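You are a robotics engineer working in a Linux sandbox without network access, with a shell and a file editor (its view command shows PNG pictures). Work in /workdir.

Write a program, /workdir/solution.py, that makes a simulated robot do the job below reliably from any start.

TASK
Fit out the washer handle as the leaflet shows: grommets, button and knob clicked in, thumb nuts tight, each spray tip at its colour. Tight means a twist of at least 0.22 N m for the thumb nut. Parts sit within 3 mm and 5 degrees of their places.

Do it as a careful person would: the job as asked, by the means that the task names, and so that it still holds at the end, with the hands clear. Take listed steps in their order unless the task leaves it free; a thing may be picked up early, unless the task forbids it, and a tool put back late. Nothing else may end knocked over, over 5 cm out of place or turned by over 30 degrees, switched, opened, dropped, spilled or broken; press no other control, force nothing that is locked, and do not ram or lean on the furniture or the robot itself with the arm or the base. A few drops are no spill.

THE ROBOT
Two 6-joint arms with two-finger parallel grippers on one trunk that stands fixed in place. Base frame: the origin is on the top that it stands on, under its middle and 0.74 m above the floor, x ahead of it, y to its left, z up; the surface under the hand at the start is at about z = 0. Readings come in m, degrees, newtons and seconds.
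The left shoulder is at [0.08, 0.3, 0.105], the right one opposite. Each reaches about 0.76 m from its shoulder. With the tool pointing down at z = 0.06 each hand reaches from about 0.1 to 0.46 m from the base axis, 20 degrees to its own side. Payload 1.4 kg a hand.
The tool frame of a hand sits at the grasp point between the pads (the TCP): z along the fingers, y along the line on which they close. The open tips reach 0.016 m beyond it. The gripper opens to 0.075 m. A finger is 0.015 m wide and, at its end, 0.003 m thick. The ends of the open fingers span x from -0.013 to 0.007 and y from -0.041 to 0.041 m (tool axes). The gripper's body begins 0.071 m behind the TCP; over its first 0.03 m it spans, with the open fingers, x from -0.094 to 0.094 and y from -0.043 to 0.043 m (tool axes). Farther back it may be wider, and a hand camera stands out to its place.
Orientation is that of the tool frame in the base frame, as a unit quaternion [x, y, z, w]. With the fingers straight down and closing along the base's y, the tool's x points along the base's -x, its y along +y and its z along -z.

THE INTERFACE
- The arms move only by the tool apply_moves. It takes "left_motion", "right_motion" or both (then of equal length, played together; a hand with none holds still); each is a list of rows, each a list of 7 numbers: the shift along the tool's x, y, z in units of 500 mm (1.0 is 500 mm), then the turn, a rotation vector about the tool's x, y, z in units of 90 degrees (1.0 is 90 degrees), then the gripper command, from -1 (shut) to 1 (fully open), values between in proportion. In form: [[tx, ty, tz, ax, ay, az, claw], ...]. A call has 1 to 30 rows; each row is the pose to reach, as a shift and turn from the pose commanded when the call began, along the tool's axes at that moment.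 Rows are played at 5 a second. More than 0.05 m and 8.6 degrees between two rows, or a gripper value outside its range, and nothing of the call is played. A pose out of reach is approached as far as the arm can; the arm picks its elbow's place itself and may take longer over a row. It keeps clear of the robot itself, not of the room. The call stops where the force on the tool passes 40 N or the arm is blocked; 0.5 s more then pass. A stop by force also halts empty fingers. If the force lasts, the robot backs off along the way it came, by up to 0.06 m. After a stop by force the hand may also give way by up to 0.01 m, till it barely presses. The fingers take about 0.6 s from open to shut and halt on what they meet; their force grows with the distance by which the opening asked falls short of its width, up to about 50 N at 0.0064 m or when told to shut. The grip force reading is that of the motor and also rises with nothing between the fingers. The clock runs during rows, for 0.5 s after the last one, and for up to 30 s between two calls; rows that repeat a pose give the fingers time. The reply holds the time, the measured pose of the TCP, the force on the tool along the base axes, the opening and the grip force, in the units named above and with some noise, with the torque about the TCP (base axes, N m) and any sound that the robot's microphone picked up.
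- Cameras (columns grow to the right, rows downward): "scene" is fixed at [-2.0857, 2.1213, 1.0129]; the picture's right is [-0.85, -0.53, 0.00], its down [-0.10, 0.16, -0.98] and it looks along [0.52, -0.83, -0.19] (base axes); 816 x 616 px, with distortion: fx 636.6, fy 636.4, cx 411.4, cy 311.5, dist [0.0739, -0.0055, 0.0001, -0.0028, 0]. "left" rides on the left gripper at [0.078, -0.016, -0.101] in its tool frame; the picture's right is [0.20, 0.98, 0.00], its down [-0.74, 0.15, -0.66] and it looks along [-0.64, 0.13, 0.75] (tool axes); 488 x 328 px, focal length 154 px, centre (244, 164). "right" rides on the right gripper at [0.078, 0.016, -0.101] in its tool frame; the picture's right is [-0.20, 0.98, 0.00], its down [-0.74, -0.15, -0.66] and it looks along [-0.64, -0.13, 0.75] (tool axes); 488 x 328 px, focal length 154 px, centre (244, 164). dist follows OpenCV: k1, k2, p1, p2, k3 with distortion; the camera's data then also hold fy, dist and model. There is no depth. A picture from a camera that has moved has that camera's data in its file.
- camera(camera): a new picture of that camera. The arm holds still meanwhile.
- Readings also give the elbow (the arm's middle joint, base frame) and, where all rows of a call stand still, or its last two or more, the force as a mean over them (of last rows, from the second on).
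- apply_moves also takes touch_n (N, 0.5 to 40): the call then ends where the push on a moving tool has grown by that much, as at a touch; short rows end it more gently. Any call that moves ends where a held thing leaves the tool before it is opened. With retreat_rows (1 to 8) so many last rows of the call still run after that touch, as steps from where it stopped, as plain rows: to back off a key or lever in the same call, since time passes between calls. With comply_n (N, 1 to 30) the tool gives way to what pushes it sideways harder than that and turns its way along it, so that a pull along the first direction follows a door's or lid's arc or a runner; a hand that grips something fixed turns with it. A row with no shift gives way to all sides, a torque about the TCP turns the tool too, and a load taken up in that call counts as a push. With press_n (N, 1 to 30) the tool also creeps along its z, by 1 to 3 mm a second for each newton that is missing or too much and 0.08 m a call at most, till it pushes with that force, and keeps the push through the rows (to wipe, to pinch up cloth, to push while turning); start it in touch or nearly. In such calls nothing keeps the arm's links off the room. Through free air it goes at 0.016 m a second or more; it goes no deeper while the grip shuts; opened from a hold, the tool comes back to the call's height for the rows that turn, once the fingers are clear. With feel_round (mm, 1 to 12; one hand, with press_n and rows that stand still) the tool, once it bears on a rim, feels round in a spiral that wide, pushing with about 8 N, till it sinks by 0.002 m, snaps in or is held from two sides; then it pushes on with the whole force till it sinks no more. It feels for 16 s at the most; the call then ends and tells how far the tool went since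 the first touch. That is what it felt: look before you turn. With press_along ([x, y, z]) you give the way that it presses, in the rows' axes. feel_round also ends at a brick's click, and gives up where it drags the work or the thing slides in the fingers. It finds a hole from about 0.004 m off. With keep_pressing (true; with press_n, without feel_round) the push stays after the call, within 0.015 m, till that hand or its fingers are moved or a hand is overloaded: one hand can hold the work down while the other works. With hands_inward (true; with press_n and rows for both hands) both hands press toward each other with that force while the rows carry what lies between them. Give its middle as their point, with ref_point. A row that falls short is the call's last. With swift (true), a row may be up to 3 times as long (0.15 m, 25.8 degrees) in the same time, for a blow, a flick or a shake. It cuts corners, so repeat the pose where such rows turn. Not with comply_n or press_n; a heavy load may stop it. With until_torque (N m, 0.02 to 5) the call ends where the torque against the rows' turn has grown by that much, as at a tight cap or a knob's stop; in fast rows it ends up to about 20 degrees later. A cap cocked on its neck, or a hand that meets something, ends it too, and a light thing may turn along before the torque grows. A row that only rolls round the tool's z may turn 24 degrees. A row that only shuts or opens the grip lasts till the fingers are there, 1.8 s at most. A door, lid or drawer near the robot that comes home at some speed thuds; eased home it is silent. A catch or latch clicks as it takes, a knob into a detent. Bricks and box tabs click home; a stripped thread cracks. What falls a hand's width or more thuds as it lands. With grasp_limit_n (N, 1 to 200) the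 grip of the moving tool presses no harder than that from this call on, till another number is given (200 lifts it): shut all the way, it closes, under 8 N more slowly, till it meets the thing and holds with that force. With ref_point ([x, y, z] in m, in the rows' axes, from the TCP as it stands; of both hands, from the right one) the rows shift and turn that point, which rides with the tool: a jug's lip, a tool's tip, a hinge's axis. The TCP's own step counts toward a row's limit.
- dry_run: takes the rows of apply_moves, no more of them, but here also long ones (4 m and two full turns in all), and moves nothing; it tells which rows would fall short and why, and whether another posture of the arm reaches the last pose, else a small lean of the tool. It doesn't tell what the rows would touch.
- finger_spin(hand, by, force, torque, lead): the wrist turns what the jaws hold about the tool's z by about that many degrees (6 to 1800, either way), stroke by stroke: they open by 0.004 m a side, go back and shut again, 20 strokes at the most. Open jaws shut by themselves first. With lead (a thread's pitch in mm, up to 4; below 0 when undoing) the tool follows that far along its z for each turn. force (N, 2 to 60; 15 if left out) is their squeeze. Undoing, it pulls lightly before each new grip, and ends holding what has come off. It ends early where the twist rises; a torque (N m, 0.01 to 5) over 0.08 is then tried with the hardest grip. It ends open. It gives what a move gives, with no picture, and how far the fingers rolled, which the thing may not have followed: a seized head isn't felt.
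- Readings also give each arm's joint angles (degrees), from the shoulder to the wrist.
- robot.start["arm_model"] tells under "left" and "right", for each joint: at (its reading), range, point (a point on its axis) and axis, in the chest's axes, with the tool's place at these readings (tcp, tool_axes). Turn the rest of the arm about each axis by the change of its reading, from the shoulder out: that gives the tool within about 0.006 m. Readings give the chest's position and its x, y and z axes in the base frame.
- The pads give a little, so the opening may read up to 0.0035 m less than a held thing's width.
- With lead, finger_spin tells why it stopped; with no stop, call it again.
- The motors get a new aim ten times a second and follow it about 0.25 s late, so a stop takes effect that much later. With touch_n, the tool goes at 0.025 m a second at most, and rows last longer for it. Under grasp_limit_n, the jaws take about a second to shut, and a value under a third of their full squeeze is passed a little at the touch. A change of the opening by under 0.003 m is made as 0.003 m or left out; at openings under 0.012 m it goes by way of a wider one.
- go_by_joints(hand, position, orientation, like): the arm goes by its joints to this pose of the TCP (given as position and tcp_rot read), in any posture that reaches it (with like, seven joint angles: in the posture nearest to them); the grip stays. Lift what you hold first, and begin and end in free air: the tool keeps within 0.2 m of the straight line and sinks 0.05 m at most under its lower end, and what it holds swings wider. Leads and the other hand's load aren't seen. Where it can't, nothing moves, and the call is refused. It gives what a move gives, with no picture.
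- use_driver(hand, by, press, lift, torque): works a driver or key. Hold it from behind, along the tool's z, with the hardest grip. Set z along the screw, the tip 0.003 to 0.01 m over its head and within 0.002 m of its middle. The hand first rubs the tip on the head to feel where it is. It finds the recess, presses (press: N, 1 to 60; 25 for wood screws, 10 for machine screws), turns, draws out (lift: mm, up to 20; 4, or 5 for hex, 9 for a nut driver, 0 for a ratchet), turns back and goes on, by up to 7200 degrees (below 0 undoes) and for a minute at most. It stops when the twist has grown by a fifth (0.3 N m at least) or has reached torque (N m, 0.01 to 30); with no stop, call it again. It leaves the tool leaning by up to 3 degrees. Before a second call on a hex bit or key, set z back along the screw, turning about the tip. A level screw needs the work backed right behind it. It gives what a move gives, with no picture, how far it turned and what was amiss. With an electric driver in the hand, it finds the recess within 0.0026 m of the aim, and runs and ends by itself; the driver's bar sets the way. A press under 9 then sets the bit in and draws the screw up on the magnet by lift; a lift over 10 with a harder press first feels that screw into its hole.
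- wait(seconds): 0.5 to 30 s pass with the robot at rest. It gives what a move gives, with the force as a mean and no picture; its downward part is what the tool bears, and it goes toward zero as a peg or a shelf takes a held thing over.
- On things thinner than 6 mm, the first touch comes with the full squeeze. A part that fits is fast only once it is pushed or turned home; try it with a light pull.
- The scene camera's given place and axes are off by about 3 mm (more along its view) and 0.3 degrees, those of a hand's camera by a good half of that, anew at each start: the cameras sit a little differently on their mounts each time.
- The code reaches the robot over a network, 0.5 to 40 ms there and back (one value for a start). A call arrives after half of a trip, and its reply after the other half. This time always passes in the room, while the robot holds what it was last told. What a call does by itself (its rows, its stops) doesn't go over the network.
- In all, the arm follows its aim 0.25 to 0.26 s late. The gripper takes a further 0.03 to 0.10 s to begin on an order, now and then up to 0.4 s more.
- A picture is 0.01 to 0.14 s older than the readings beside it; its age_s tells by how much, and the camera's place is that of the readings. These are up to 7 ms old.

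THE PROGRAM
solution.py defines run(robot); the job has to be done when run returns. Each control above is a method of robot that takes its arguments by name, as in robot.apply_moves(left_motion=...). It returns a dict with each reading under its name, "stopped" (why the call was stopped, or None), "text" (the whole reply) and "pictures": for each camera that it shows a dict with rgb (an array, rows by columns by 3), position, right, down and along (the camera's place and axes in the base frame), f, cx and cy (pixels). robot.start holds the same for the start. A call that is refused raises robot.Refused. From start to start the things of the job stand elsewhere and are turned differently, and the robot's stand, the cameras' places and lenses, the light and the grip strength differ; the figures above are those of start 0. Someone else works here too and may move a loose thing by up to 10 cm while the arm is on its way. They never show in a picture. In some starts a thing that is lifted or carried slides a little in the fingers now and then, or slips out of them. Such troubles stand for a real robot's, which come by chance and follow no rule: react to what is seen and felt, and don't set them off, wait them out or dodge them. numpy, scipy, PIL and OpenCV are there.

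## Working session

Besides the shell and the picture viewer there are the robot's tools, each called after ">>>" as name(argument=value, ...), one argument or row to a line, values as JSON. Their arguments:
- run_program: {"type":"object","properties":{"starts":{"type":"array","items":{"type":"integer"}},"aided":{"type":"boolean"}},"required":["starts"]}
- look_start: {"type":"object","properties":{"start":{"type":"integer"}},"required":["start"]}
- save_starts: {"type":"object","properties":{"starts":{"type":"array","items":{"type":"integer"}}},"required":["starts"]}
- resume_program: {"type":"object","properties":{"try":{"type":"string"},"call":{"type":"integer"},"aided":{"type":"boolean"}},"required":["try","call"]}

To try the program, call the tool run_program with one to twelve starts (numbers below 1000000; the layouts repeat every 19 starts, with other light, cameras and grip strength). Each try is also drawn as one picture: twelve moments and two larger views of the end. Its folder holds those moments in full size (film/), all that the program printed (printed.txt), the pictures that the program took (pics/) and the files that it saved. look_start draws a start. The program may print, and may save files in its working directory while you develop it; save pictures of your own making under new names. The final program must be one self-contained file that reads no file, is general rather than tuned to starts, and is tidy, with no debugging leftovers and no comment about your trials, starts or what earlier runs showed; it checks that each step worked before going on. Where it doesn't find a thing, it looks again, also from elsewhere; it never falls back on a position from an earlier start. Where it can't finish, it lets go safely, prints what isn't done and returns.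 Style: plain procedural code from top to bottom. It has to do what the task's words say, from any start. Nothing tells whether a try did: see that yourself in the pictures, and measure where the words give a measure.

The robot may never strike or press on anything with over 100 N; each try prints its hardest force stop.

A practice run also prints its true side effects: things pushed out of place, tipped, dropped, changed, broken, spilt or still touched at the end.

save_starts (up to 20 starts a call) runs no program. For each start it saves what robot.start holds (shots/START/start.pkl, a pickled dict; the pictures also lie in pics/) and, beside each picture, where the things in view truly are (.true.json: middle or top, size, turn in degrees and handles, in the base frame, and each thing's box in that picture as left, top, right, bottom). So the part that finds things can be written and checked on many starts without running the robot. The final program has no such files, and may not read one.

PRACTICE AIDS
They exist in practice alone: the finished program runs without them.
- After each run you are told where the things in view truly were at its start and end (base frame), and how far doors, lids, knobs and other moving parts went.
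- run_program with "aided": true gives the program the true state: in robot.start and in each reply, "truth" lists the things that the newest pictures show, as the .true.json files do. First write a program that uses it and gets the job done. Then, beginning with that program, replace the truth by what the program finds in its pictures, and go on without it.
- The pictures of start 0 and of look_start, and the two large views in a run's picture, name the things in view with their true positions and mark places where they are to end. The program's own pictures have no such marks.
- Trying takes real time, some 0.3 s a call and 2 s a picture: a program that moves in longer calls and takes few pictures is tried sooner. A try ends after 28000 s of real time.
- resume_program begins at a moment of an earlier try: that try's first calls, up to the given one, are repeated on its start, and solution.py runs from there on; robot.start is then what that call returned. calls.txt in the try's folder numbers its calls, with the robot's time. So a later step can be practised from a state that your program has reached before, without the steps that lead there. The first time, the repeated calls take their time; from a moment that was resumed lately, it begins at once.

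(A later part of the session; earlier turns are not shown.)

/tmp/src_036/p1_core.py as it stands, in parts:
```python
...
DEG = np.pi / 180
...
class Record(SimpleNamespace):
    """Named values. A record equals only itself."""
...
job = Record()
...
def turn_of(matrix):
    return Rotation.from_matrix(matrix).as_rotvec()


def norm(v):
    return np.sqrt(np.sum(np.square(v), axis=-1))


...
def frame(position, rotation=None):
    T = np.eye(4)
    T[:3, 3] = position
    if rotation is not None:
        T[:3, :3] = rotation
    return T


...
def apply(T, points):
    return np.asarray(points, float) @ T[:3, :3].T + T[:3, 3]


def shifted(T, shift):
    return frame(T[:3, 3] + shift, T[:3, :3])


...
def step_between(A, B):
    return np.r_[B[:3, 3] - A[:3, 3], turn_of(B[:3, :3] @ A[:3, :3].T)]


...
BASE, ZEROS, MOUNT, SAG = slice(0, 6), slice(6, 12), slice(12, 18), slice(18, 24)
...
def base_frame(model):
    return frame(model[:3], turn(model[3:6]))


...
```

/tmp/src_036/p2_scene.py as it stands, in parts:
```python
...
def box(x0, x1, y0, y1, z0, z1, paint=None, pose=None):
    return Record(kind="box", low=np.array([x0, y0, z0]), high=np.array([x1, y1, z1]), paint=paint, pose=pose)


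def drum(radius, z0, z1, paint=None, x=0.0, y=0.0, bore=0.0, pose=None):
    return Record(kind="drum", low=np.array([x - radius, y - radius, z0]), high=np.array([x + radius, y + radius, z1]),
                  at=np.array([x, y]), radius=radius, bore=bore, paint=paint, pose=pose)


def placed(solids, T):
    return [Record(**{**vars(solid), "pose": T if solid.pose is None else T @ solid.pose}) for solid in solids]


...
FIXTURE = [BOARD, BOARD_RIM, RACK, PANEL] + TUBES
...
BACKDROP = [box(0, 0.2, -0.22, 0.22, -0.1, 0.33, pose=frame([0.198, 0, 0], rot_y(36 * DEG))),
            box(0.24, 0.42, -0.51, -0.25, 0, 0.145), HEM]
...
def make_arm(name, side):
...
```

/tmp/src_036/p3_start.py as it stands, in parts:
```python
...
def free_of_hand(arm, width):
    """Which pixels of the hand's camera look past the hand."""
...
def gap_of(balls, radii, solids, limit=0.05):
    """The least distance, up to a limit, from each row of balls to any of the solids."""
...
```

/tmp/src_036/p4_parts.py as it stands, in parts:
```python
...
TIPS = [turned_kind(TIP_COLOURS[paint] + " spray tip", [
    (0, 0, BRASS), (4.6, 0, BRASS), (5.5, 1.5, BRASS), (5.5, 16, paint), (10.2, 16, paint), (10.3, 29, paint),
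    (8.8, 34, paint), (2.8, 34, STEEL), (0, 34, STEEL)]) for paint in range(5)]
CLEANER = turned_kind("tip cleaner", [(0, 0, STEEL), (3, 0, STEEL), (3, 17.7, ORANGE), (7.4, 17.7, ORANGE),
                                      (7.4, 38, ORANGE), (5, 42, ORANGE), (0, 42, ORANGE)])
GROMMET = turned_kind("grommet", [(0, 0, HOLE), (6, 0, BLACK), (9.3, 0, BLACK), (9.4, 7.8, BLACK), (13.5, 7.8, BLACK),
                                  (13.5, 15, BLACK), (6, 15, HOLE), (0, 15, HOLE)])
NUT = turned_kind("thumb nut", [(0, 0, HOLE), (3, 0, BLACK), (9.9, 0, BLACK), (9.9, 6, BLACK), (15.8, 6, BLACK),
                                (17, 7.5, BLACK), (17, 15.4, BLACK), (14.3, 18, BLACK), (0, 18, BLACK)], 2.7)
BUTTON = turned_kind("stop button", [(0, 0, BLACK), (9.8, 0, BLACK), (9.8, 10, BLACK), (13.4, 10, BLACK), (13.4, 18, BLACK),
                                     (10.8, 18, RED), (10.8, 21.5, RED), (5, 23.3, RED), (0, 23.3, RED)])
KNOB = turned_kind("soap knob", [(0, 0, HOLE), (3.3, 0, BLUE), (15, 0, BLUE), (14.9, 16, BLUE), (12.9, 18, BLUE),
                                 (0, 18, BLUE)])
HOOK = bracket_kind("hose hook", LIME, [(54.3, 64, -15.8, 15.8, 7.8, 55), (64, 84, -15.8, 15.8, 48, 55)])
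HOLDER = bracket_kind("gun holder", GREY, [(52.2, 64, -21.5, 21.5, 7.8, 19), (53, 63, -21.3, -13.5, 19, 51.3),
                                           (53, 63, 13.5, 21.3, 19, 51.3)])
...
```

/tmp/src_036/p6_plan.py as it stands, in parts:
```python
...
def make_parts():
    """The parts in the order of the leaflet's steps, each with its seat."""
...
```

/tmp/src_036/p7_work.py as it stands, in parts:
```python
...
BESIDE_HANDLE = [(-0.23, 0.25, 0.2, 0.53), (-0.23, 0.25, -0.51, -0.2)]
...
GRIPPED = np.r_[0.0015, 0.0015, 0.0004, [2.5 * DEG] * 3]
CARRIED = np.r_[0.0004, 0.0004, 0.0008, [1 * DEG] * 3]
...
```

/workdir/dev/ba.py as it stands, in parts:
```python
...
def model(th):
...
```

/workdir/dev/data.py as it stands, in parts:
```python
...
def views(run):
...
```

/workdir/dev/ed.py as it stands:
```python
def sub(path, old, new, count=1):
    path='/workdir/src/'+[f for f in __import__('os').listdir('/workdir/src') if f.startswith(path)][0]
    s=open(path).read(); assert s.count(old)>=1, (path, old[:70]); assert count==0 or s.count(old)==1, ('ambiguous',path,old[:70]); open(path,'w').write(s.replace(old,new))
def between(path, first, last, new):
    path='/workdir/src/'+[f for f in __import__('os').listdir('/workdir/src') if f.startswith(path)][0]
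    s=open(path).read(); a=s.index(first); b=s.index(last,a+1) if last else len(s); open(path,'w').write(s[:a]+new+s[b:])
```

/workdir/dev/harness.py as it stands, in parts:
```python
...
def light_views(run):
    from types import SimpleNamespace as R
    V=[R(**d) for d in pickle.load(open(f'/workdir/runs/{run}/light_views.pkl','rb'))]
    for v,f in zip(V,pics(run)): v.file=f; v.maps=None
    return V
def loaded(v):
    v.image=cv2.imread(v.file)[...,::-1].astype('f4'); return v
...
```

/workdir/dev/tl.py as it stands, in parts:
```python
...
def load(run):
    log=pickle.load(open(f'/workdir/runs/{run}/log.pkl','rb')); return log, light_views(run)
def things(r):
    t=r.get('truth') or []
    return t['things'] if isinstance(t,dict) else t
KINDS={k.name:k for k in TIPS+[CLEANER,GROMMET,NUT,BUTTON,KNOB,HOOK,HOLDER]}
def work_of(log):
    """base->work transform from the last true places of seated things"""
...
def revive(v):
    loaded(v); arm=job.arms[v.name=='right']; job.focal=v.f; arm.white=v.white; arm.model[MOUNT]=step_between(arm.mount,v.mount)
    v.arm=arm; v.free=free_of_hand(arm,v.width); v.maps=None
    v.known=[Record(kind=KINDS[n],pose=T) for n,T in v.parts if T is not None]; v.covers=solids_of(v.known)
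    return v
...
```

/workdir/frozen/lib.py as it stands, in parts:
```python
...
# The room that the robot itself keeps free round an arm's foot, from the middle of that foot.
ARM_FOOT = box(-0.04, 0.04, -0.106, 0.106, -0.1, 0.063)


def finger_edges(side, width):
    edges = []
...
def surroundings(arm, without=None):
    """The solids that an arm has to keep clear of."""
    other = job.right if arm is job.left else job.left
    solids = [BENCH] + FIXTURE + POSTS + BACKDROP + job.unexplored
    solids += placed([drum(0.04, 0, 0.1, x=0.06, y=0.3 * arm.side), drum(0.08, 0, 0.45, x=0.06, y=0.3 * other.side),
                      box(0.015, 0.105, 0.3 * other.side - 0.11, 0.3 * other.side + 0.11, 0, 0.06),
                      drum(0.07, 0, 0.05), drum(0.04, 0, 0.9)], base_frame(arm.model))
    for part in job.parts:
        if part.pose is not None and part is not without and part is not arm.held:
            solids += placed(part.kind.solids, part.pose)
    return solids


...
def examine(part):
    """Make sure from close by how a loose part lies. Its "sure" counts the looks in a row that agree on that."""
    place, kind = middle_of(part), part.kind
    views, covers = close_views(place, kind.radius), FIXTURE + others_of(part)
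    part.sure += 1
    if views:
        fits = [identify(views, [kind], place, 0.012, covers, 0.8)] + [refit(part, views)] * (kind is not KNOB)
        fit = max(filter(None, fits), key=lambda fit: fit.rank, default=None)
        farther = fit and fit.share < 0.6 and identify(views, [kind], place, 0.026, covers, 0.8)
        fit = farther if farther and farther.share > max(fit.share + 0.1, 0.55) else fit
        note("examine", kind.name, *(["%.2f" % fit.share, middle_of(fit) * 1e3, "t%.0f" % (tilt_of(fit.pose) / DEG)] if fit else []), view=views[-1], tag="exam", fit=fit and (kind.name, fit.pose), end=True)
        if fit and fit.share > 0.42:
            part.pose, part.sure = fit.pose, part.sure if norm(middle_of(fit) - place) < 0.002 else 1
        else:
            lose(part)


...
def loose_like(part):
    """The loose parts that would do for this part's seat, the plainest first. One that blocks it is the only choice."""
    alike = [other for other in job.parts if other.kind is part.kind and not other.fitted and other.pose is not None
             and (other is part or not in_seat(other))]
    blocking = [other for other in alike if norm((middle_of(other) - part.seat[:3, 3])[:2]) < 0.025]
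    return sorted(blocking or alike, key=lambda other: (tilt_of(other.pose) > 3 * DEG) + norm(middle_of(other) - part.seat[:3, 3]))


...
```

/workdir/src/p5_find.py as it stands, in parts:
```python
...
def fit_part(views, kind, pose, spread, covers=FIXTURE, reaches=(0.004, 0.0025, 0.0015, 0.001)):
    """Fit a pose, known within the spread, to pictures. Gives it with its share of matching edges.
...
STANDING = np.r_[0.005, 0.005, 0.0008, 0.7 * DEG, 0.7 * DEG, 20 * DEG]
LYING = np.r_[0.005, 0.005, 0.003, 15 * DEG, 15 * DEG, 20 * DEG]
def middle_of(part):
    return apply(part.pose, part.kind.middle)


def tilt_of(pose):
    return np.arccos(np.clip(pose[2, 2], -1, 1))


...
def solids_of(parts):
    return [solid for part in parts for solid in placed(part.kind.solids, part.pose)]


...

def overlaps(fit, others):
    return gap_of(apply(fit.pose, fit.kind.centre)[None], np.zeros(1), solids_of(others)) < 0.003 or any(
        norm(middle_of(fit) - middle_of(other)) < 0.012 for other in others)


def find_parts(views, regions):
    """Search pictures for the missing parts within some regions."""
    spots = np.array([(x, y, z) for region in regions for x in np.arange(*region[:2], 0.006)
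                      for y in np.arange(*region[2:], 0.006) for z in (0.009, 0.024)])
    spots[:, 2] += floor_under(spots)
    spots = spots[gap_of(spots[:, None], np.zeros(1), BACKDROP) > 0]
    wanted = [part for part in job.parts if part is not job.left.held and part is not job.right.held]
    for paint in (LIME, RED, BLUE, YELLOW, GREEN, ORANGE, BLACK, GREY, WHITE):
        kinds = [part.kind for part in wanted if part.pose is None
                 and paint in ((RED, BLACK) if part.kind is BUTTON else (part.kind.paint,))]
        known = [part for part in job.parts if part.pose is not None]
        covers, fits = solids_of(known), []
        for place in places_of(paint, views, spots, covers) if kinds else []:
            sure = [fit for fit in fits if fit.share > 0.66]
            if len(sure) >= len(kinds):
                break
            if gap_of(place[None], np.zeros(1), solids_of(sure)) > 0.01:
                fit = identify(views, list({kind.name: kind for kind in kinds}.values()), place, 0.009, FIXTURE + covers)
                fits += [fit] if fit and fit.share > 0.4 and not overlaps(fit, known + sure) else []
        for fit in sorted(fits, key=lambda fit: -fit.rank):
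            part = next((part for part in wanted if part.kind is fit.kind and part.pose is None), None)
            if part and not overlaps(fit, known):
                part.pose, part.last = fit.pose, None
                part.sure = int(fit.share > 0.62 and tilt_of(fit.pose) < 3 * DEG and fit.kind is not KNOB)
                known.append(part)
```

View /tmp/m.png

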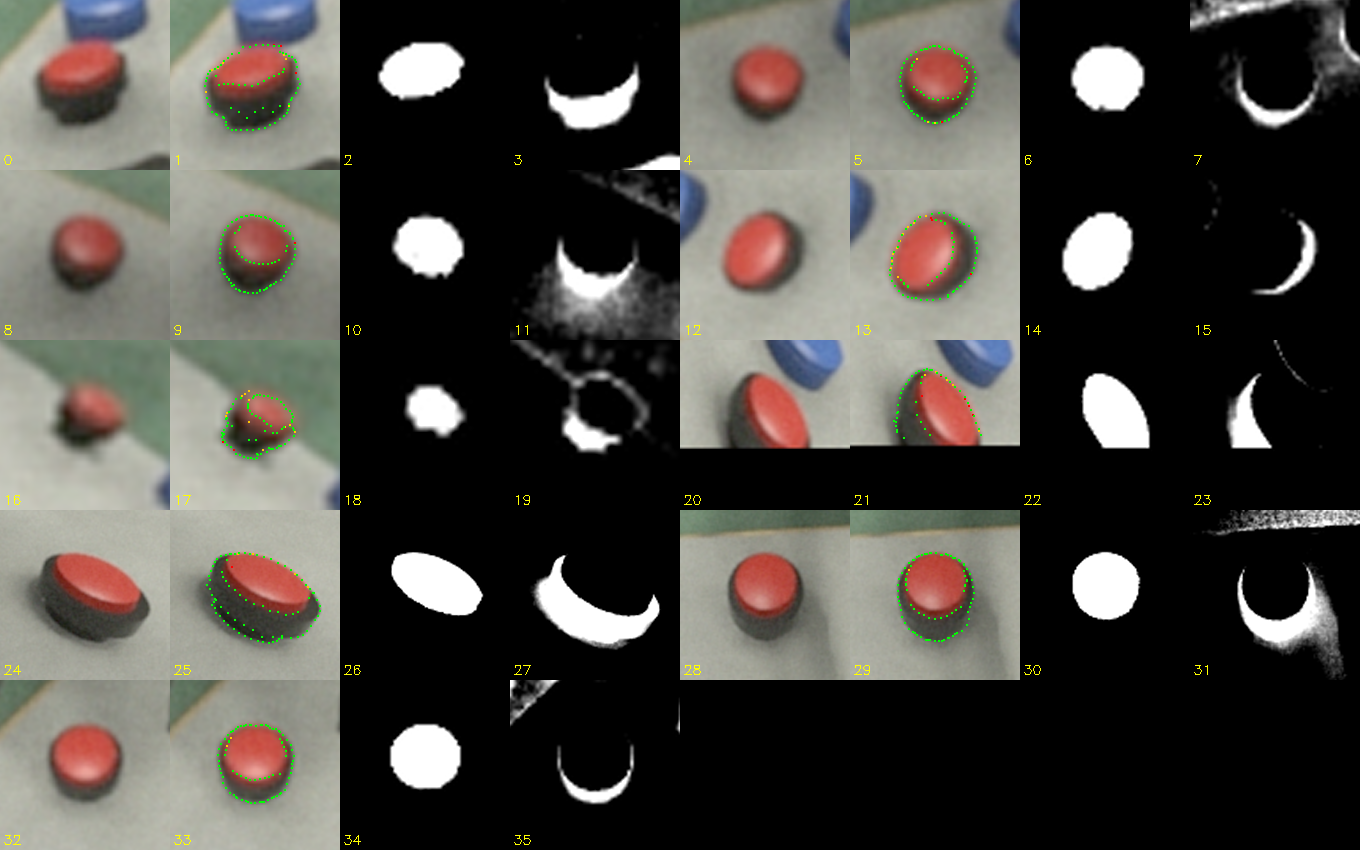

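```bash
cd /workdir/dev; cat > _p.py <<'E'
from ed import *
between('p5','def overlaps(fit, others):','def find_parts','''def intrudes(fit, others):
    """Whether a fit takes up room that other parts have."""
    solids = placed(fit.kind.solids, fit.pose)
    return any(gap_of(apply(other.pose, other.kind.skin), np.zeros(1), solids) < -0.003 for other in others)


def overlaps(fit, others):
    near = gap_of(apply(fit.pose, fit.kind.centre)[None], np.zeros(1), solids_of(others)) < 0.003
    return near or intrudes(fit, others) or any(norm(middle_of(fit) - middle_of(other)) < 0.012 for other in others)


''')
sub('p5','''    spots = spots[gap_of(spots[:, None], np.zeros(1), BACKDROP) > 0]
    wanted''','''    spots = spots[gap_of(spots[:, None], np.zeros(1), BACKDROP + placed(ROBOT_FEET, base_frame(job.left.model))) > 0]
    wanted''')
sub('p3','''ARM_FOOT = box(-0.04, 0.04, -0.106, 0.106, -0.1, 0.063)
''','''ARM_FOOT = box(-0.04, 0.04, -0.106, 0.106, -0.1, 0.063)
# The feet of the arms and of the trunk, in the base frame.
ROBOT_FEET = [box(0.015, 0.105, y - 0.11, y + 0.11, 0, 0.06) for y in (-0.3, 0.3)] + [drum(0.07, 0, 0.05)]
''')
sub('p3','''    solids += placed([drum(0.04, 0, 0.1, x=0.06, y=0.3 * arm.side), drum(0.08, 0, 0.45, x=0.06, y=0.3 * other.side),
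                      box(0.015, 0.105, 0.3 * other.side - 0.11, 0.3 * other.side + 0.11, 0, 0.06),
                      drum(0.07, 0, 0.05), drum(0.04, 0, 0.9)], base_frame(arm.model))
''','''    solids += placed([drum(0.04, 0, 0.1, x=0.06, y=0.3 * arm.side), drum(0.08, 0, 0.45, x=0.06, y=0.3 * other.side),
                      ROBOT_FEET[other.side > 0], ROBOT_FEET[2], drum(0.04, 0, 0.9)], base_frame(arm.model))
''')
sub('p7','''        if fit and fit.share > 0.42:
''','''        if fit and fit.share > 0.42 and not intrudes(fit, [other for other in job.parts if other.fitted]):
''')
sub('p8','''    blocking = [other for other in alike if norm((middle_of(other) - part.seat[:3, 3])[:2]) < 0.025]
    return sorted(blocking or alike, key=lambda other: (tilt_of(other.pose) > 3 * DEG) + norm(middle_of(other) - part.seat[:3, 3]))
''','''    seat = part.seat[:3, 3]
    blocking = [other for other in alike if norm((middle_of(other) - seat)[:2]) < 0.025]
    return sorted(blocking or alike, key=lambda other: (tilt_of(other.pose) > 3 * DEG) + norm(middle_of(other) - seat))
''')
E
python _p.py; cat > tx.py <<'E'
# depth by which logged examine fits reach into seated parts
from tl import *
import glob
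seats=make_parts()
for d in sorted(glob.glob('/workdir/runs/0[23][0-9]_*')):
    run=os.path.basename(d)
    if int(run[:3])<22 or not os.path.exists(d+'/light_views.pkl'): continue
    for v in pickle.load(open(d+'/light_views.pkl','rb')):
        for tag,name,T in v.get('fits',[]):
            if tag!='exam' or 'parts' not in v: continue
            k=KINDS[name]; fit=Record(kind=k,pose=T)
            fitted=[s for s,(n,P) in zip(seats,v['parts']) if P is not None and np.allclose(P,s.seat)]
            g=min([gap_of(apply(s.seat,s.kind.skin),np.zeros(1),placed(k.solids,T)) for s in fitted]+[1])
            if g<-0.0012: print(run,v['k'],name,(middle_of(fit)*1e3).round(),round(tilt_of(T)/DEG),'%.1f'%(g*1e3))
E
python tx.py
```

```text
022_start36 179 red spray tip [56. 99. 56.] 84 -3.9
022_start36 204 red spray tip [ 53. 111.  57.] 94 -2.9
022_start36 218 red spray tip [56. 99. 62.] 180 -1.8
022_start36 291 red spray tip [53. 95. 54.] 1 -4.4
022_start36 300 red spray tip [51. 94. 64.] 133 -1.4
022_start36 376 red spray tip [ 62. 106.  54.] 86 -3.3
025_start39 211 green spray tip [ 66. -13.  64.] 119 -1.6
027_start57 106 gun holder [ -34. -174.   72.] 1 -2.6
033_start99 126 gun holder [ -33. -161.   72.] 0 -3.6
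036_start153 107 stop button [57. 45. 59.] 142 -3.4
036_start153 110 stop button [58. 55. 62.] 130 -2.5
036_start153 113 stop button [50. 44. 61.] 130 -3.7
036_start153 116 stop button [49. 48. 61.] 149 -2.2
036_start153 119 stop button [47. 46. 61.] 139 -2.0
036_start153 122 stop button [59. 49. 54.] 173 -1.4
036_start153 125 stop button [59. 49. 53.] 170 -2.1
036_start153 128 stop button [60. 49. 50.] 176 -3.8
036_start153 131 stop button [58. 48. 58.] 180 -2.1
036_start153 145 grommet [65. 53. 62.] 122 -1.5
036_start153 251 stop button [ 72. -88.  60.] 140 -1.2
036_start153 266 stop button [ 48. -47.  61.] 128 -3.2
036_start153 269 stop button [ 54. -42.  57.] 180 -3.1
```

```bash
cd /workdir/dev; python - <<'E'
from ed import *
sub('p5','solids) < -0.003 for other in others)','solids) < -0.0022 for other in others)')
E
cat > ty.py <<'E'
# first survey of aided runs, replayed with the library in SRC
import sys,glob
from tl import *
for f in sorted(glob.glob(sys.argv[1]+'/p*.py')): exec(compile(open(f).read(),f,'exec'),globals())
KINDS={k.name:k for k in TIPS+[CLEANER,GROMMET,NUT,BUTTON,KNOB,HOOK,HOLDER]}
import tl
job.left,job.right=job.arms=make_arm('left',1),make_arm('right',-1); job.unexplored=[]; job.picture_size=(328,488); job.board=np.eye(4)
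for d in sorted(glob.glob('/workdir/runs/03[236]_*')+glob.glob('/workdir/runs/027_*')):
    run=os.path.basename(d); log,views=load(run); W=work_of(log)
    line=[l for l in open(d+'/notes.txt') if 'stock' in l][0]; n=int(line.split()[1][1:]); call=int(line.split()[0][1:])
    V=[]
    for v in views[:n]:
        if hasattr(v,'pose'):
            loaded(v); arm=job.arms[v.name=='right']; job.focal=v.f; arm.model[MOUNT]=step_between(arm.mount,v.mount); v.arm=arm; v.free=free_of_hand(arm,v.width); v.maps=None; V.append(v)
    for a in job.arms: a.white=[v.white for v in views[n+1:] if v.name==a.name and hasattr(v,"white")][0]; a.held=None
    job.left.model[BASE]=np.r_[W[:3,3],turn_of(W[:3,:3])]
    job.parts=make_parts(); t0=time.time(); find_parts(V,BESIDE_HANDLE)
    T=[t for _,_,r in log[:call] for t in things(r)]; out=[]
    for p in job.parts:
        if p.pose is None: out.append('MISSING '+p.kind.name); continue
        t=min([t for t in T if t['name'] in p.kind.name],key=lambda t:norm(apply(W,t['centre'])-middle_of(p)),default=None)
        e=(middle_of(p)-apply(W,t['centre']))*1000 if t else np.ones(3)*99
        if norm(e)>(5 if p.kind.turns!=1 else 30) or p.kind is BUTTON: out.append(f"{p.kind.name} e{e.round(1)} t{tilt_of(p.pose)/DEG:.0f} s{p.sure}")
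    print(run,len(V),round(time.time()-t0),'s',out,flush=True)
E
(python ty.py /tmp/src_036 > /tmp/old.txt 2>&1 &) ; python ty.py /workdir/src > /tmp/new.txt 2>&1; sleep 15; paste -d'\n' /tmp/old.txt /tmp/new.txt | cut -c1-200
```

```text
Still running in the background as job /tmp/bash_jobs.1000/6490f95bca13 (pid 15089).
```

```bash
paste -d'\n' /tmp/old.txt /tmp/new.txt | cut -c1-200
```

```text
027_start57 22 32 s ['stop button e[-2.3  0.2 -0.1] t0 s0']
027_start57 22 29 s ['stop button e[-2.3  0.3 -0. ] t0 s1']
027_start59 23 21 s ['stop button e[ 1.2  1.1 -0.2] t0 s0']
027_start59 23 15 s ['stop button e[ 1.2  1.2 -0.2] t0 s1']
027_start61 21 20 s ['stop button e[-2.2  1.1  0.4] t71 s0']
027_start61 21 18 s ['stop button e[-2.2  1.   0.4] t70 s0']
027_start63 22 33 s ['stop button e[ 0.5  1.  -0.4] t0 s1']
027_start63 22 31 s ['stop button e[ 0.6  1.  -0.5] t0 s1']
027_start64 23 10 s ['stop button e[ 2.3  0.6 -0.5] t0 s0']
027_start64 23 9 s ['stop button e[ 2.3  0.6 -0.5] t0 s1']
027_start65 23 21 s ['stop button e[-1.1  1.5 -0.1] t0 s0']
027_start65 23 20 s ['stop button e[-1.1  1.4  0.2] t0 s0']
027_start67 22 14 s ['stop button e[1.3 0.7 0.8] t71 s0']
027_start67 22 13 s ['stop button e[1.1 0.4 1.3] t71 s0']
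027_start70 23 32 s ['stop button e[0.8 0.3 1.8] t136 s0']
027_start70 23 46 s ['stop button e[ 0.9  2.1 -0.3] t180 s0']
027_start71 23 22 s ['stop button e[ 1.5  1.7 -0.5] t0 s0']
027_start71 23 18 s ['stop button e[ 1.5  1.8 -0.5] t0 s1']
027_start72 22 31 s ['stop button e[ 1.9  0.6 -0.1] t0 s0']
027_start72 22 24 s ['stop button e[ 2.1  0.6 -0.1] t0 s1']
032_start101 22 36 s ['stop button e[-0.2  0.4 -0.4] t0 s0', 'soap knob e[99. 99. 99.] t0 s0']
032_start101 22 31 s ['stop button e[-0.2  0.4 -0.3] t0 s1', 'soap knob e[99. 99. 99.] t0 s0']
032_start102 22 19 s ['stop button e[ 0.7 -0.8 -0.1] t0 s0']
032_start102 22 10 s ['stop button e[ 0.9 -0.7 -0. ] t0 s1']
032_start105 21 23 s ['stop button e[0.3 0.8 0.2] t71 s0']
032_start105 21 23 s ['stop button e[0.1 0.7 0.3] t70 s0']
032_start108 22 37 s ['stop button e[-1.8  2.  -0.6] t180 s0']
032_start108 22 36 s ['stop button e[-1.8  1.9 -0.7] t180 s0']
032_start109 23 13 s ['stop button e[ 1.4  1.7 -0.4] t0 s1']
032_start109 23 10 s ['stop button e[ 1.3  1.7 -0.4] t0 s1']
032_start110 24 17 s ['stop button e[ 2.8  0.7 -0.1] t0 s1']
032_start110 24 13 s ['stop button e[ 3.   0.8 -0.2] t0 s1']
032_start111 23 11 s ['stop button e[0.9 0.7 0.1] t0 s0']
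032_start111 23 7 s ['stop button e[1.  0.7 0.1] t0 s1']
032_start112 22 27 s ['stop button e[-0.6  2.3 -0.2] t0 s0']
032_start112 22 26 s ['stop button e[-0.6  2.3 -0.3] t0 s1']
032_start130 22 22 s ['stop button e[ 1.6  2.6 -0. ] t0 s0', 'green spray tip e[-4.5  3.9  0. ] t180 s0']
032_start130 22 17 s ['stop button e[ 1.5  2.6 -0. ] t1 s1', 'green spray tip e[-4.5  3.9  0. ] t180 s0']
032_start131 22 29 s ['stop button e[ 0.4  0.6 -0.3] t0 s1']
032_start131 22 26 s ['stop button e[ 0.5  0.7 -0.4] t0 s1']
033_start100 23 17 s ['stop button e[-0.2  0.8 -0.5] t0 s0']
033_start100 23 14 s ['stop button e[-0.2  0.8 -0.5] t0 s1']
033_start103 22 22 s ['stop button e[ 1.   2.  -0.5] t0 s0']
033_start103 22 16 s ['stop button e[ 1.   2.1 -0.2] t0 s1']
033_start107 21 21 s ['stop button e[-0.9  1.5 -0.3] t0 s0']
033_start107 21 17 s ['stop button e[-0.9  1.5 -0.3] t0 s1']
033_start127 21 30 s ['stop button e[-1.1 -0.5  1.6] t122 s0']
033_start127 21 26 s ['stop button e[ 0.1  1.6 -0.3] t180 s0']
033_start149 22 14 s ['stop button e[ 0.6  1.7 -0. ] t0 s0']
033_start149 22 8 s ['stop button e[0.6 1.7 0. ] t0 s1']
033_start95 24 17 s ['stop button e[-1.5  0.9 -0.8] t0 s0']
033_start95 24 13 s ['stop button e[-1.5  0.8 -0.7] t0 s1']
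033_start96 23 15 s ['stop button e[-1.2  1.3 -0.4] t0 s0']
033_start96 23 13 s ['stop button e[-1.1  1.3 -0.5] t1 s1']
033_start97 22 24 s ['stop button e[ 1.5  2.4 -0.1] t0 s0']
033_start97 22 24 s ['stop button e[ 1.5  2.4 -0.1] t0 s0']

033_start98 22 24 s ['stop button e[ 2.6  1.8 -0.4] t0 s1']

033_start99 23 16 s ['stop button e[99. 99. 99.] t67 s0', 'soap knob e[99. 99. 99.] t0 s0']

036_start152 22 29 s ['stop button e[-2.1 -0.1  0. ] t0 s1']

036_start153 21 12 s ['stop button e[-2.5 -0.   0. ] t0 s1', 'soap knob e[99. 99. 99.] t0 s0']
```

```bash
cd /workdir/dev; cat > tz.py <<'E'
import sys,glob
from tl import *
OLD={}
for f in sorted(glob.glob('/tmp/src_036/p*.py')): exec(compile(open(f).read(),f,'exec'),OLD)
R={}
rng=np.random.default_rng(0)
for d in sorted(glob.glob('/workdir/runs/03[236]_*')):
    run=os.path.basename(d); views=light_views(run)
    for v in views:
        for tag,name,T in getattr(v,'fits',[]):
            if name!='stop button' or tag=='exam' or not hasattr(v,'parts'): continue
            revive(v); cov=FIXTURE+solids_of([p for p in v.known if p.kind is not BUTTON]); sp={'hand':CARRIED,'grip':GRIPPED}.get(tag,STANDING if tilt_of(T)<3*DEG else LYING*.4)
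            T0=shifted(T,rng.normal(0,.0004,3)*[1,1,.3])
            a=fit_part([v],BUTTON,T0,sp,cov); v.maps=None; b=OLD['fit_part']([v],OLD['BUTTON'],T0,sp,cov); v.maps=None; v.image=None
            R.setdefault(tag,[]).append([b.share,a.share,norm((middle_of(b)-apply(T,BUTTON.middle))[:2])*1e3,norm((middle_of(a)-apply(T,BUTTON.middle))[:2])*1e3,(middle_of(a)-middle_of(b))[2]*1e3])
for tag,r in R.items(): r=np.array(r); print(tag,len(r),'median',np.median(r,0).round(2),'90%',np.percentile(np.abs(r),90,axis=0).round(2),'min share',r[:,:2].min(0).round(2))
E
python tz.py; tail -8 /tmp/new.txt | cut -c1-160; grep -c . /tmp/old.txt /tmp/new.txt; grep MISSING /tmp/old.txt /tmp/new.txt
```

```text
pick 56 median [ 0.55  0.74  0.06  0.13 -0.01] 90% [0.83 0.8  0.18 0.77 0.15] min share [0.01 0.01]
grip 43 median [ 0.7   0.8   0.09  0.12 -0.  ] 90% [0.77 0.85 0.25 0.52 0.01] min share [0.19 0.19]
hand 85 median [ 0.63  0.74  0.29  0.3  -0.02] 90% [0.71 0.87 0.64 0.64 0.11] min share [0.33 0.36]
done 71 median [ 0.52  0.6   0.26  0.63 -0.02] 90% [0.66 0.77 0.63 1.57 0.09] min share [0.27 0.39]
033_start96 23 13 s ['stop button e[-1.1  1.3 -0.5] t1 s1']
033_start97 22 24 s ['stop button e[ 1.5  2.4 -0.1] t0 s0']
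033_start98 22 24 s ['stop button e[ 2.6  1.8 -0.4] t0 s1']
033_start99 23 16 s ['stop button e[99. 99. 99.] t67 s0', 'soap knob e[99. 99. 99.] t0 s0']
036_start152 22 29 s ['stop button e[-2.1 -0.1  0. ] t0 s1']
036_start153 21 12 s ['stop button e[-2.5 -0.   0. ] t0 s1', 'soap knob e[99. 99. 99.] t0 s0']
036_start154 23 11 s ['stop button e[ 0.9  1.2 -0. ] t0 s1']
036_start156 23 13 s ['stop button e[ 0.2  1.3 -0. ] t68 s0']
/tmp/old.txt:30
/tmp/new.txt:34
```

```bash
cd /workdir; sed -n 260,549p src/p7_work.py
```

```text
def enter(arm, seat, depth):
    """Line the held part up over its hole or post and lower it until it has entered."""
    kind, entry = arm.held.kind, shifted(seat, depth * UP)
    keyed = kind.turns == 1
    enough = 0.0025 if kind is GROMMET else 0.0033 if keyed or kind is NUT else 0.0048
    if not travel(arm, poses_of(arm, [over(arm, entry @ inverse(arm.grip), 0.01)])[0]):
        note("NO WAY to enter")
        return False
    searched, unsettled = 0, 0
    while searched < len(ENTRY_SEARCH) and unsettled < 5 and see_in_hand(arm) and not needs_new_grip(arm):
        sight = entry[:3, 3] - (tool_pose(arm) @ arm.mount)[:3, 3]
        away, across = ENTRY_SEARCH[searched] - [0.0004 * (kind in TIPS), 0]
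        aim = shifted(entry, rot_z(np.arctan2(sight[1], sight[0])) @ [away, across, 0])
        off = settle(arm, aim @ inverse(arm.grip), arm.grip[:3, 3], 0.007, 0.0003, 0.003, 2 * DEG, 0.5 * DEG * keyed, 8)
        if off > 0.001:
            note("OFF %.1f" % (off * 1e3))
            unsettled += 1
            if unsettled % 2 == 0:
                back_off(arm, 0.006)
            continue
        lower(arm, arm.grip[:3, 3], entry[2, 3] - 2.3 * enough)
        see_in_hand(arm, False)
        note("enter", (held_pose(arm)[:3, 3] - entry[:3, 3]) * 1e3, "t%.1f" % (tilt_of(held_pose(arm)) / DEG))
        if kind is not GROMMET and arm.held and 0.0008 < entry[2, 3] - held_pose(arm)[2, 3] < enough:
            play(arm, [pushing(arm, shifted(tool_pose(arm), -0.002 * UP), 6, entry[:3, 3])] * 2)
            see_in_hand(arm, False)
            note("urged", (held_pose(arm)[:3, 3] - entry[:3, 3]) * 1e3)
        if not arm.held or held_pose(arm)[2, 3] < entry[2, 3] - enough:
            return arm.held is not None
        searched += 1
        lower(arm, arm.grip[:3, 3], entry[2, 3] + 0.008)
    job.shaken = True
    return False


def set_down(arm, options):
    """Let the held part go in the handiest of some stopovers. Gives whether that worked."""
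    part = arm.held
    poses = np.array([turns_at(part.kind, option.pose) for option in options])
    costs = reach_table(arm, part, shifted_up(poses.reshape(-1, 4, 4), 0.002), False)[1].reshape(poses.shape[:2])
    k, n = np.unravel_index(np.argmin(costs + [[option.cost] for option in options]), costs.shape)
    option, pose = options[k], poses[k, n]
    note("down", *option.state[:2] if option.state else "O", pose[:3, 3] * 1e3, "t%.0f" % (tilt_of(pose) / DEG), "%.1f" % costs[k, n])
    if not np.isfinite(costs[k, n]):
        return False
    if option.depth:
        there = enter(arm, pose, option.depth)
    else:
        there = travel(arm, shifted(pose, 0.025 * UP) @ inverse(arm.grip))
        see_in_hand(arm)
    if not there or not arm.held:
        arm.failures.append(pose @ inverse(arm.grip))
        return False
    approach(arm, pose @ inverse(arm.grip))
    if held_pose(arm)[2, 3] > pose[2, 3] + 0.0015:
        lower(arm, arm.grip[:3, 3], pose[2, 3])
    let_go(arm)
    part.pose, part.sure = option.rest @ inverse(option.pose) @ pose, int(option.cost == 0 and tilt_of(pose) < DEG)
    return True


def put_aside(arm):
    """Free the hand of its part: at a stopover, where the part came from, or else as it hangs."""
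    for attempt in range(5):
        if arm.held:
            kind, origin = arm.held.kind, shifted(arm.held.origin, 0.002 * UP)
            options = [option for option in stopovers(arm.held, origin)
                       if option.rest[2, 2] > -0.9 and not (attempt and option.depth)]
            for option in options:
                option.cost += 6 * (option.rest[2, 2] < 0.9)
            options += [Record(pose=T, rest=T, depth=0.0, cost=8.0, state=None) for T in pick_poses(kind, origin)]
            for spot, heading, pitch in itertools.product(stations(arm.held), range(0, 360, 30), (0, 20)):
                T = standing_at(kind, spot, tool_axes(heading * DEG, pitch * DEG) @ arm.grip[:3, :3])
                options.append(Record(pose=T, rest=T, depth=0.0, cost=14.0, state=None))
            set_down(arm, options)
    if arm.held:
        part = arm.held
        move_straight(arm, shifted(tool_pose(arm), (drop_height(apply(held_pose(arm), part.kind.skin)) + 0.001) * UP))
        part.last = held_pose(arm)[:3, 3]
        let_go(arm)


# ---------------------------------------------------------------- fitting

CLICKING = [GROMMET, BUTTON, KNOB]
NUT_TRAVEL = 0.006


def entry_depth(part):
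    """How far a part still has to sink when it first meets its hole or its post."""
    kind = part.kind
    if kind.turns == 1 or kind is NUT:
        return PANEL_Z + 0.021 - part.seat[2, 3]
    return 0.011 if kind is KNOB else 0.016 if kind in TIPS else PANEL_Z - part.seat[2, 3]


def in_seat(part):
    """Whether a part stands in its hole or on its post, if not yet all the way down."""
    off = part.pose[:3, 3] - part.seat[:3, 3]
    turned = part.kind.turns == 1 and part.pose[0, 0] < np.cos(5 * DEG)
    return norm(off[:2]) < 0.003 and off[2] < entry_depth(part) - 0.0015 and tilt_of(part.pose) < 9 * DEG and not turned


def stack_of(part):
    """The parts that share a part's place on the panel, from the bottom up."""
    return [other for other in job.parts if norm((other.seat - part.seat)[:2, 3]) < 0.001]


def cocked_fit(part, views, covers):
    """The best fit of a part that has caught askew in the mouth of its hole."""
    middle = apply(part.seat, part.kind.middle + entry_depth(part) / 2 * UP)
    starts = [frame(middle, rot_z(way * DEG) @ rot_y(tilt * DEG)) @ frame(-part.kind.middle)
              for tilt in (25, 60) for way in range(0, 360, 60)]
    return max((fit_part(views, part.kind, start, LYING * [0.5, 0.5, 1, 1, 1, 1], covers) for start in starts),
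               key=lambda fit: fit.share)


def see_in_seat(part, views):
    """Fit a part to pictures of its seat. Gives how far above the seat it is, or None if it isn't in it."""
    if not views:
        return None
    slack = 0.0007 if part.kind.turns == 1 else 0.00025
    spread, covers = np.r_[slack, slack, 0.003, 2 * DEG, 2 * DEG, 15 * DEG], FIXTURE + others_of(part)
    starts = [shifted(part.seat, rise * UP) for rise in np.arange(0, entry_depth(part) + 0.002, 0.004)]
    starts += [start @ frame([0, 0, 0], rot_z(30 * DEG)) for start in starts if part.kind is NUT]
    fit = max((fit_part(views, part.kind, start, spread, covers) for start in starts), key=lambda fit: fit.share)
    if part.kind in CLICKING and not part.clicked and fit.share < 0.68:
        cocked = cocked_fit(part, views, covers)
        if cocked.share > max(fit.share + 0.1, 0.5) and tilt_of(cocked.pose) > 12 * DEG:
            fit, part.pose = cocked, cocked.pose
    rise = fit.pose[2, 3] - part.seat[2, 3]
    note("seen%d %.2f" % (len(views), fit.share), (fit.pose[:3, 3] - part.seat[:3, 3]) * 1e3, "t%.0f" % (tilt_of(fit.pose) / DEG), view=views[0], tag="done", fit=(part.kind.name, fit.pose))
    if fit.share < 0.33 or rise < -0.003 or not in_seat(Record(kind=part.kind, pose=fit.pose, seat=part.seat)):
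        return None
    part.pose = fit.pose
    return rise


def check_seat(part, views, limit=0.0018):
    """As see_in_seat, but with a second look from elsewhere unless the part shows to be down to the limit."""
    rise = see_in_seat(part, views)
    if rise is None or rise > limit:
        rise = see_in_seat(part, close_views(apply(part.seat, part.kind.middle), part.kind.radius))
    return rise


def press(arm, part, tool, point, forces):
    """Push down harder and harder, or until the part snaps home, then ease off."""
    for force in forces:
        if part.clicked or not play(arm, [pushing(arm, tool, force, point)] * 2):
            break
        note("%d:%.1f" % (force, (tool_pose(arm)[2, 3] - tool[2, 3]) * 1e3))
        if force == forces[0]:
            tool = shifted(tool, np.clip(tool_pose(arm)[2, 3] - tool[2, 3], -0.003, 0.008) * UP)
    play(arm, [joints_for(arm, tool)] * 2)


def insert(arm):
    """Put the held part into its seat, press it and let it go. Gives whether it went in."""
    part, kind = arm.held, arm.held.kind
    costs = seat_costs(arm, part, False)
    seat = seat_poses(part)[costs.argmin()]
    if not np.isfinite(costs.min()) or not enter(arm, seat, entry_depth(part)):
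        arm.failures.append(seat @ inverse(arm.grip))
        note("NOT ENTERED %.1f" % costs.min())
        return False
    seat = shifted(seat, (NUT_TRAVEL if kind is NUT else 0.002 if kind is GROMMET else 0) * UP)
    forces = (4, 9, 13, 17) if kind is KNOB else (4, 8) if kind in TIPS else (2,) if kind is GROMMET else (4,)
    for twist in np.array([0, 1.5, -1.5, 3, -3, 5, -5]) * DEG:
        tool = seat @ frame([0, 0, 0], rot_z(twist)) @ inverse(arm.grip)
        if twist:
            move_straight(arm, shifted(tool, 0.013 * UP), 0.004)
            settle(arm, shifted(tool, 0.013 * UP), arm.grip[:3, 3], across=0.001, height=0.003, yaw=0.4 * DEG)
        move_straight(arm, tool, 0.004)
        press(arm, part, tool, apply(held_pose(arm), kind.centre), forces)
        if kind.turns != 1 or not see_in_hand(arm, False) or apply(held_pose(arm), [0.03, 0, 0])[2] < seat[2, 3] + 0.004:
            part.pose, part.last = seat, None
            let_go(arm)
            return True
        if held_pose(arm)[2, 3] > seat[2, 3] + entry_depth(part) - 0.003:
            break
    note("NOT DOWN")
    arm.failures.append(tool)
    back_off(arm, 0.025)
    job.shaken = True
    return False


def push_home(part):
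    """Press a part down in its seat with the fingertips, by way of the part that stands in it if there is one."""
    upper = [other for other in stack_of(part) if other.pose is not None and in_seat(other)][-1]
    top, rise = apply(upper.seat, upper.kind.height * UP), max(part.pose[2, 3] - part.seat[2, 3], 0)
    turns = [tool_axes(heading * DEG, pitch * DEG) for heading in range(0, 360, 15) for pitch in (-12, 0, 12, 24, 36)]
    tools = np.array([frame(top + 0.008 * UP - axes @ [0.0005, 0, 0.008], axes) for axes in turns])
    width = 0.015 if upper.kind is GROMMET else 0.004
    costs = np.array([tool_costs(arm, tools, np.full(len(tools), width - SPARE_WIDTH), surroundings(arm, upper), True)
                      + arm.parked for arm in job.arms])
    side, k = np.unravel_index(costs.argmin(), costs.shape)
    arm, tool = job.arms[side], tools[k]
    arm.failures.append(tool)
    if np.isfinite(costs.min()) and use(arm) and travel(arm, shifted(tool, (0.014 + rise) * UP), width):
        look(arm)
        if settle(arm, tool, (0, 0, FINGER_END), 0.01 + rise, 0.0008, 0.004) < 0.003:
            lower(arm, (0, 0, 0), tool[2, 3])
            note("push")
            press(arm, part, tool, top, (5, 11, 16, 20, 24, 28)[:5 + part.pushes] if part.kind in CLICKING else (4, 8, 12))
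        back_off(arm)
    part.pushes += 1
    if part.clicked:
        arm.failures.pop()


# ---------------------------------------------------------------- turning a thumb nut

NUT_OPENING, THREAD_PITCH, FREE_TURNS, TIGHT_TWIST = 0.046, 0.001, 5.1, 0.38


def turning_tool(part, heading, rise):
    """The tool on a nut, leaning so that the wrist stands over the stud and the fingers clear the bracket."""
    axes = tool_axes(heading, np.arctan2(*-HAND_LINK[::2]))
    return frame(part.seat[:3, 3] + (rise + 0.012) * UP - axes @ [0, 0, 0.011], axes)


def plan_strokes(part):
    """The arm, the heading at which each stroke begins and the stroke's length, a multiple of the nut's lobes."""
    headings, plans = np.arange(0, -480, -10) * DEG, []
    tools = np.array([turning_tool(part, heading, 0.0) for heading in headings])
    for arm in job.arms:
        solids = surroundings(arm, part)
        costs = tool_costs(arm, tools, np.full(len(tools), NUT_OPENING - SPARE_WIDTH), solids, True) + arm.parked
        costs[room(arm, tools, NUT_OPENING, solids, tips=0.006) < 0.006] = np.inf
        plans += [(costs[k:k + count + 1].max() + 18 / count, arm, headings[k], count * 10 * DEG)
                  for k in range(36) for count in (6, 12)]
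    return min(plans, key=lambda plan: plan[0])


def twist_of(arm):
    """The clockwise twist that the wrist puts on what it holds, from how far it trails its aim."""
    return (-step_between(chain(arm.side, arm.q)[2], chain(arm.side, arm.aim)[2])[5] - 0.9 * DEG) * STIFFNESS[5]


def stroke(arm, part, heading, length, rise, twists):
    """Turn the held nut clockwise, in smaller steps as it nears its seat and once it bites.

    Gives by how much the twist has grown over that of the free nut, or None if the arm was stopped.
    """
    angle, free, grown = 0.0, np.median(twists) if len(twists) > 5 else 0.0, [0.0, 0.0]
    stride = length if part.turned + length < FREE_TURNS * 2 * np.pi else 20 * DEG
    while angle < length - 1e-6 and min(grown[-2:]) < TIGHT_TWIST:
        step = min(stride if grown[-1] < 0.14 else 4 * DEG, length - angle)
        angles = np.linspace(angle, angle + step, 2 + int(step / (7.6 * DEG)))[1:]
        part.turned += step
        if not follow(arm, [turning_tool(part, heading - a, rise) for a in angles]):
            return None
        twists.append(twist_of(arm))
        angle, grown = angle + step, grown + [twists[-1] - free]
    note("%.2f" % grown[-1])
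    return min(grown[-2:])


def tighten(part):
    """Run a nut down its stud, stroke by stroke. Gives whether it came tight."""
    cost, arm, heading, length = plan_strokes(part)
    rise, twist, twists = max(NUT_TRAVEL - THREAD_PITCH * part.turned / (2 * np.pi), 0), None, []
    note("strokes", arm.name, "%.1f %.0f %.0f" % (cost, heading / DEG, length / DEG))
    start = turning_tool(part, heading, rise)
    if np.isfinite(cost) and use(arm) and travel(arm, shifted(start, 0.03 * UP), NUT_OPENING):
        look(arm)
        approach(arm, start)
        for count in range(int(9 * 2 * np.pi / length)):
            if settle(arm, turning_tool(part, heading, rise), across=0.003, height=0.003) > 0.005:
                break
            jaws(arm, 0.0)
            twist = stroke(arm, part, heading, length, rise, twists) if arm.width > 0.026 else None
            jaws(arm, NUT_OPENING)
            if twist is None or twist >= TIGHT_TWIST:
                break
            if count % 4 == 3:
                look(arm, False)
            rise = max(rise - THREAD_PITCH * length / (2 * np.pi), 0)
            if not follow(arm, [turning_tool(part, heading - a, rise) for a in np.arange(length, -1e-6, -7.5 * DEG)[1:]]):
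                break
        back_off(arm)
        job.shaken = True
        note("free %.2f" % np.median(twists or [0]))
    if twist is None or twist < TIGHT_TWIST:
        arm.failures.append(turning_tool(part, heading - length / 2, 0.0))
        return False
    return True
```

```bash
cd /workdir/dev; cat > tz2.py <<'E'
import sys,glob
from tl import *
OLD={}
for f in sorted(glob.glob('/tmp/src_036/p*.py')): exec(compile(open(f).read(),f,'exec'),OLD)
OLD['note']=note; OLD['job'].parts=[]; job.parts=[]
R=[]
for d in sorted(glob.glob('/workdir/runs/03[236]_*')):
    run=os.path.basename(d); log,views=load(run); W=work_of(log)
    for v in views:
        for tag,name,T in getattr(v,'fits',[]):
            if name!='stop button' or tag!='done' or not hasattr(v,'parts'): continue
            revive(v); res=[]
            for G in (OLD,globals()):
                p=G['make_parts']()[5]; p.clicked=False; G['job'].parts=[Record(kind=G['BUTTON'] if q.kind is BUTTON else q.kind,pose=q.pose) for q in v.known if q.kind is not BUTTON]; v.maps=None
                r=G['see_in_seat'](p,[v]); res.append(np.nan if r is None else r*1e3)
            t=[apply(W,t['centre'])[2]*1e3-48 for t in things(log[v.call][2]) if 'button' in t['name']]
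            v.maps=v.image=None; R.append(res+[t[0] if t else np.nan])
R=np.array(R); print(R[np.argsort(R[:,2])].round(1).T)
E
python tz2.py
```

```text
[[ 0.4  0.4  0.4  0.4  0.6  0.8  1.6  0.5  2.2  1.5  4.2  nan  0.8  0.8  1.3  0.4  nan  0.4  1.1  0.8  0.9  1.5  0.7  1.2  0.8  1.6  1.2  1.2  0.3  0.3  0.3 -0.3  0.7  nan  0.3  1.5  0.5  1.3  1.5
   1.8  0.4  0.6  0.9 -0.2  0.6  2.8  0.3  1.   nan  0.2  0.1  0.6  0.4  0.2  0.2  0.9  0.6  0.2  0.1  3.6  0.4  1.6  0.5 -0.1  0.6  0.   0.7  nan  1.3  0.4  0.5]
 [ 2.2  1.8  1.8  2.1  0.8  0.4  1.5  nan  nan  1.5  nan  nan  0.7  nan  nan  nan  nan  0.4  nan  nan  nan  nan  0.6  2.1  nan  1.8  0.8  nan  nan  0.2  0.5  nan  1.1  nan  0.6  0.7  2.4  nan  nan
   nan  0.4  nan  0.8  1.7  0.6  nan  0.3  2.4  1.8  0.3  0.2  4.   0.8  1.9  0.4  2.5  0.8  0.6  0.1  nan  2.6  nan  2.   0.4  nan  1.7  nan  nan  1.2  0.5  0.6]
 [ 0.   0.   0.   0.   0.   1.   1.   1.   1.   1.   1.   1.   1.   1.   1.   1.   1.   1.   1.   1.   1.   1.   1.   1.   1.   1.   1.   1.   nan  nan  nan  nan  nan  nan  nan  nan  nan  nan  nan
   nan  nan  nan  nan  nan  nan  nan  nan  nan  nan  nan  nan  nan  nan  nan  nan  nan  nan  nan  nan  nan  nan  nan  nan  nan  nan  nan  nan  nan  nan  nan  nan]]
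```

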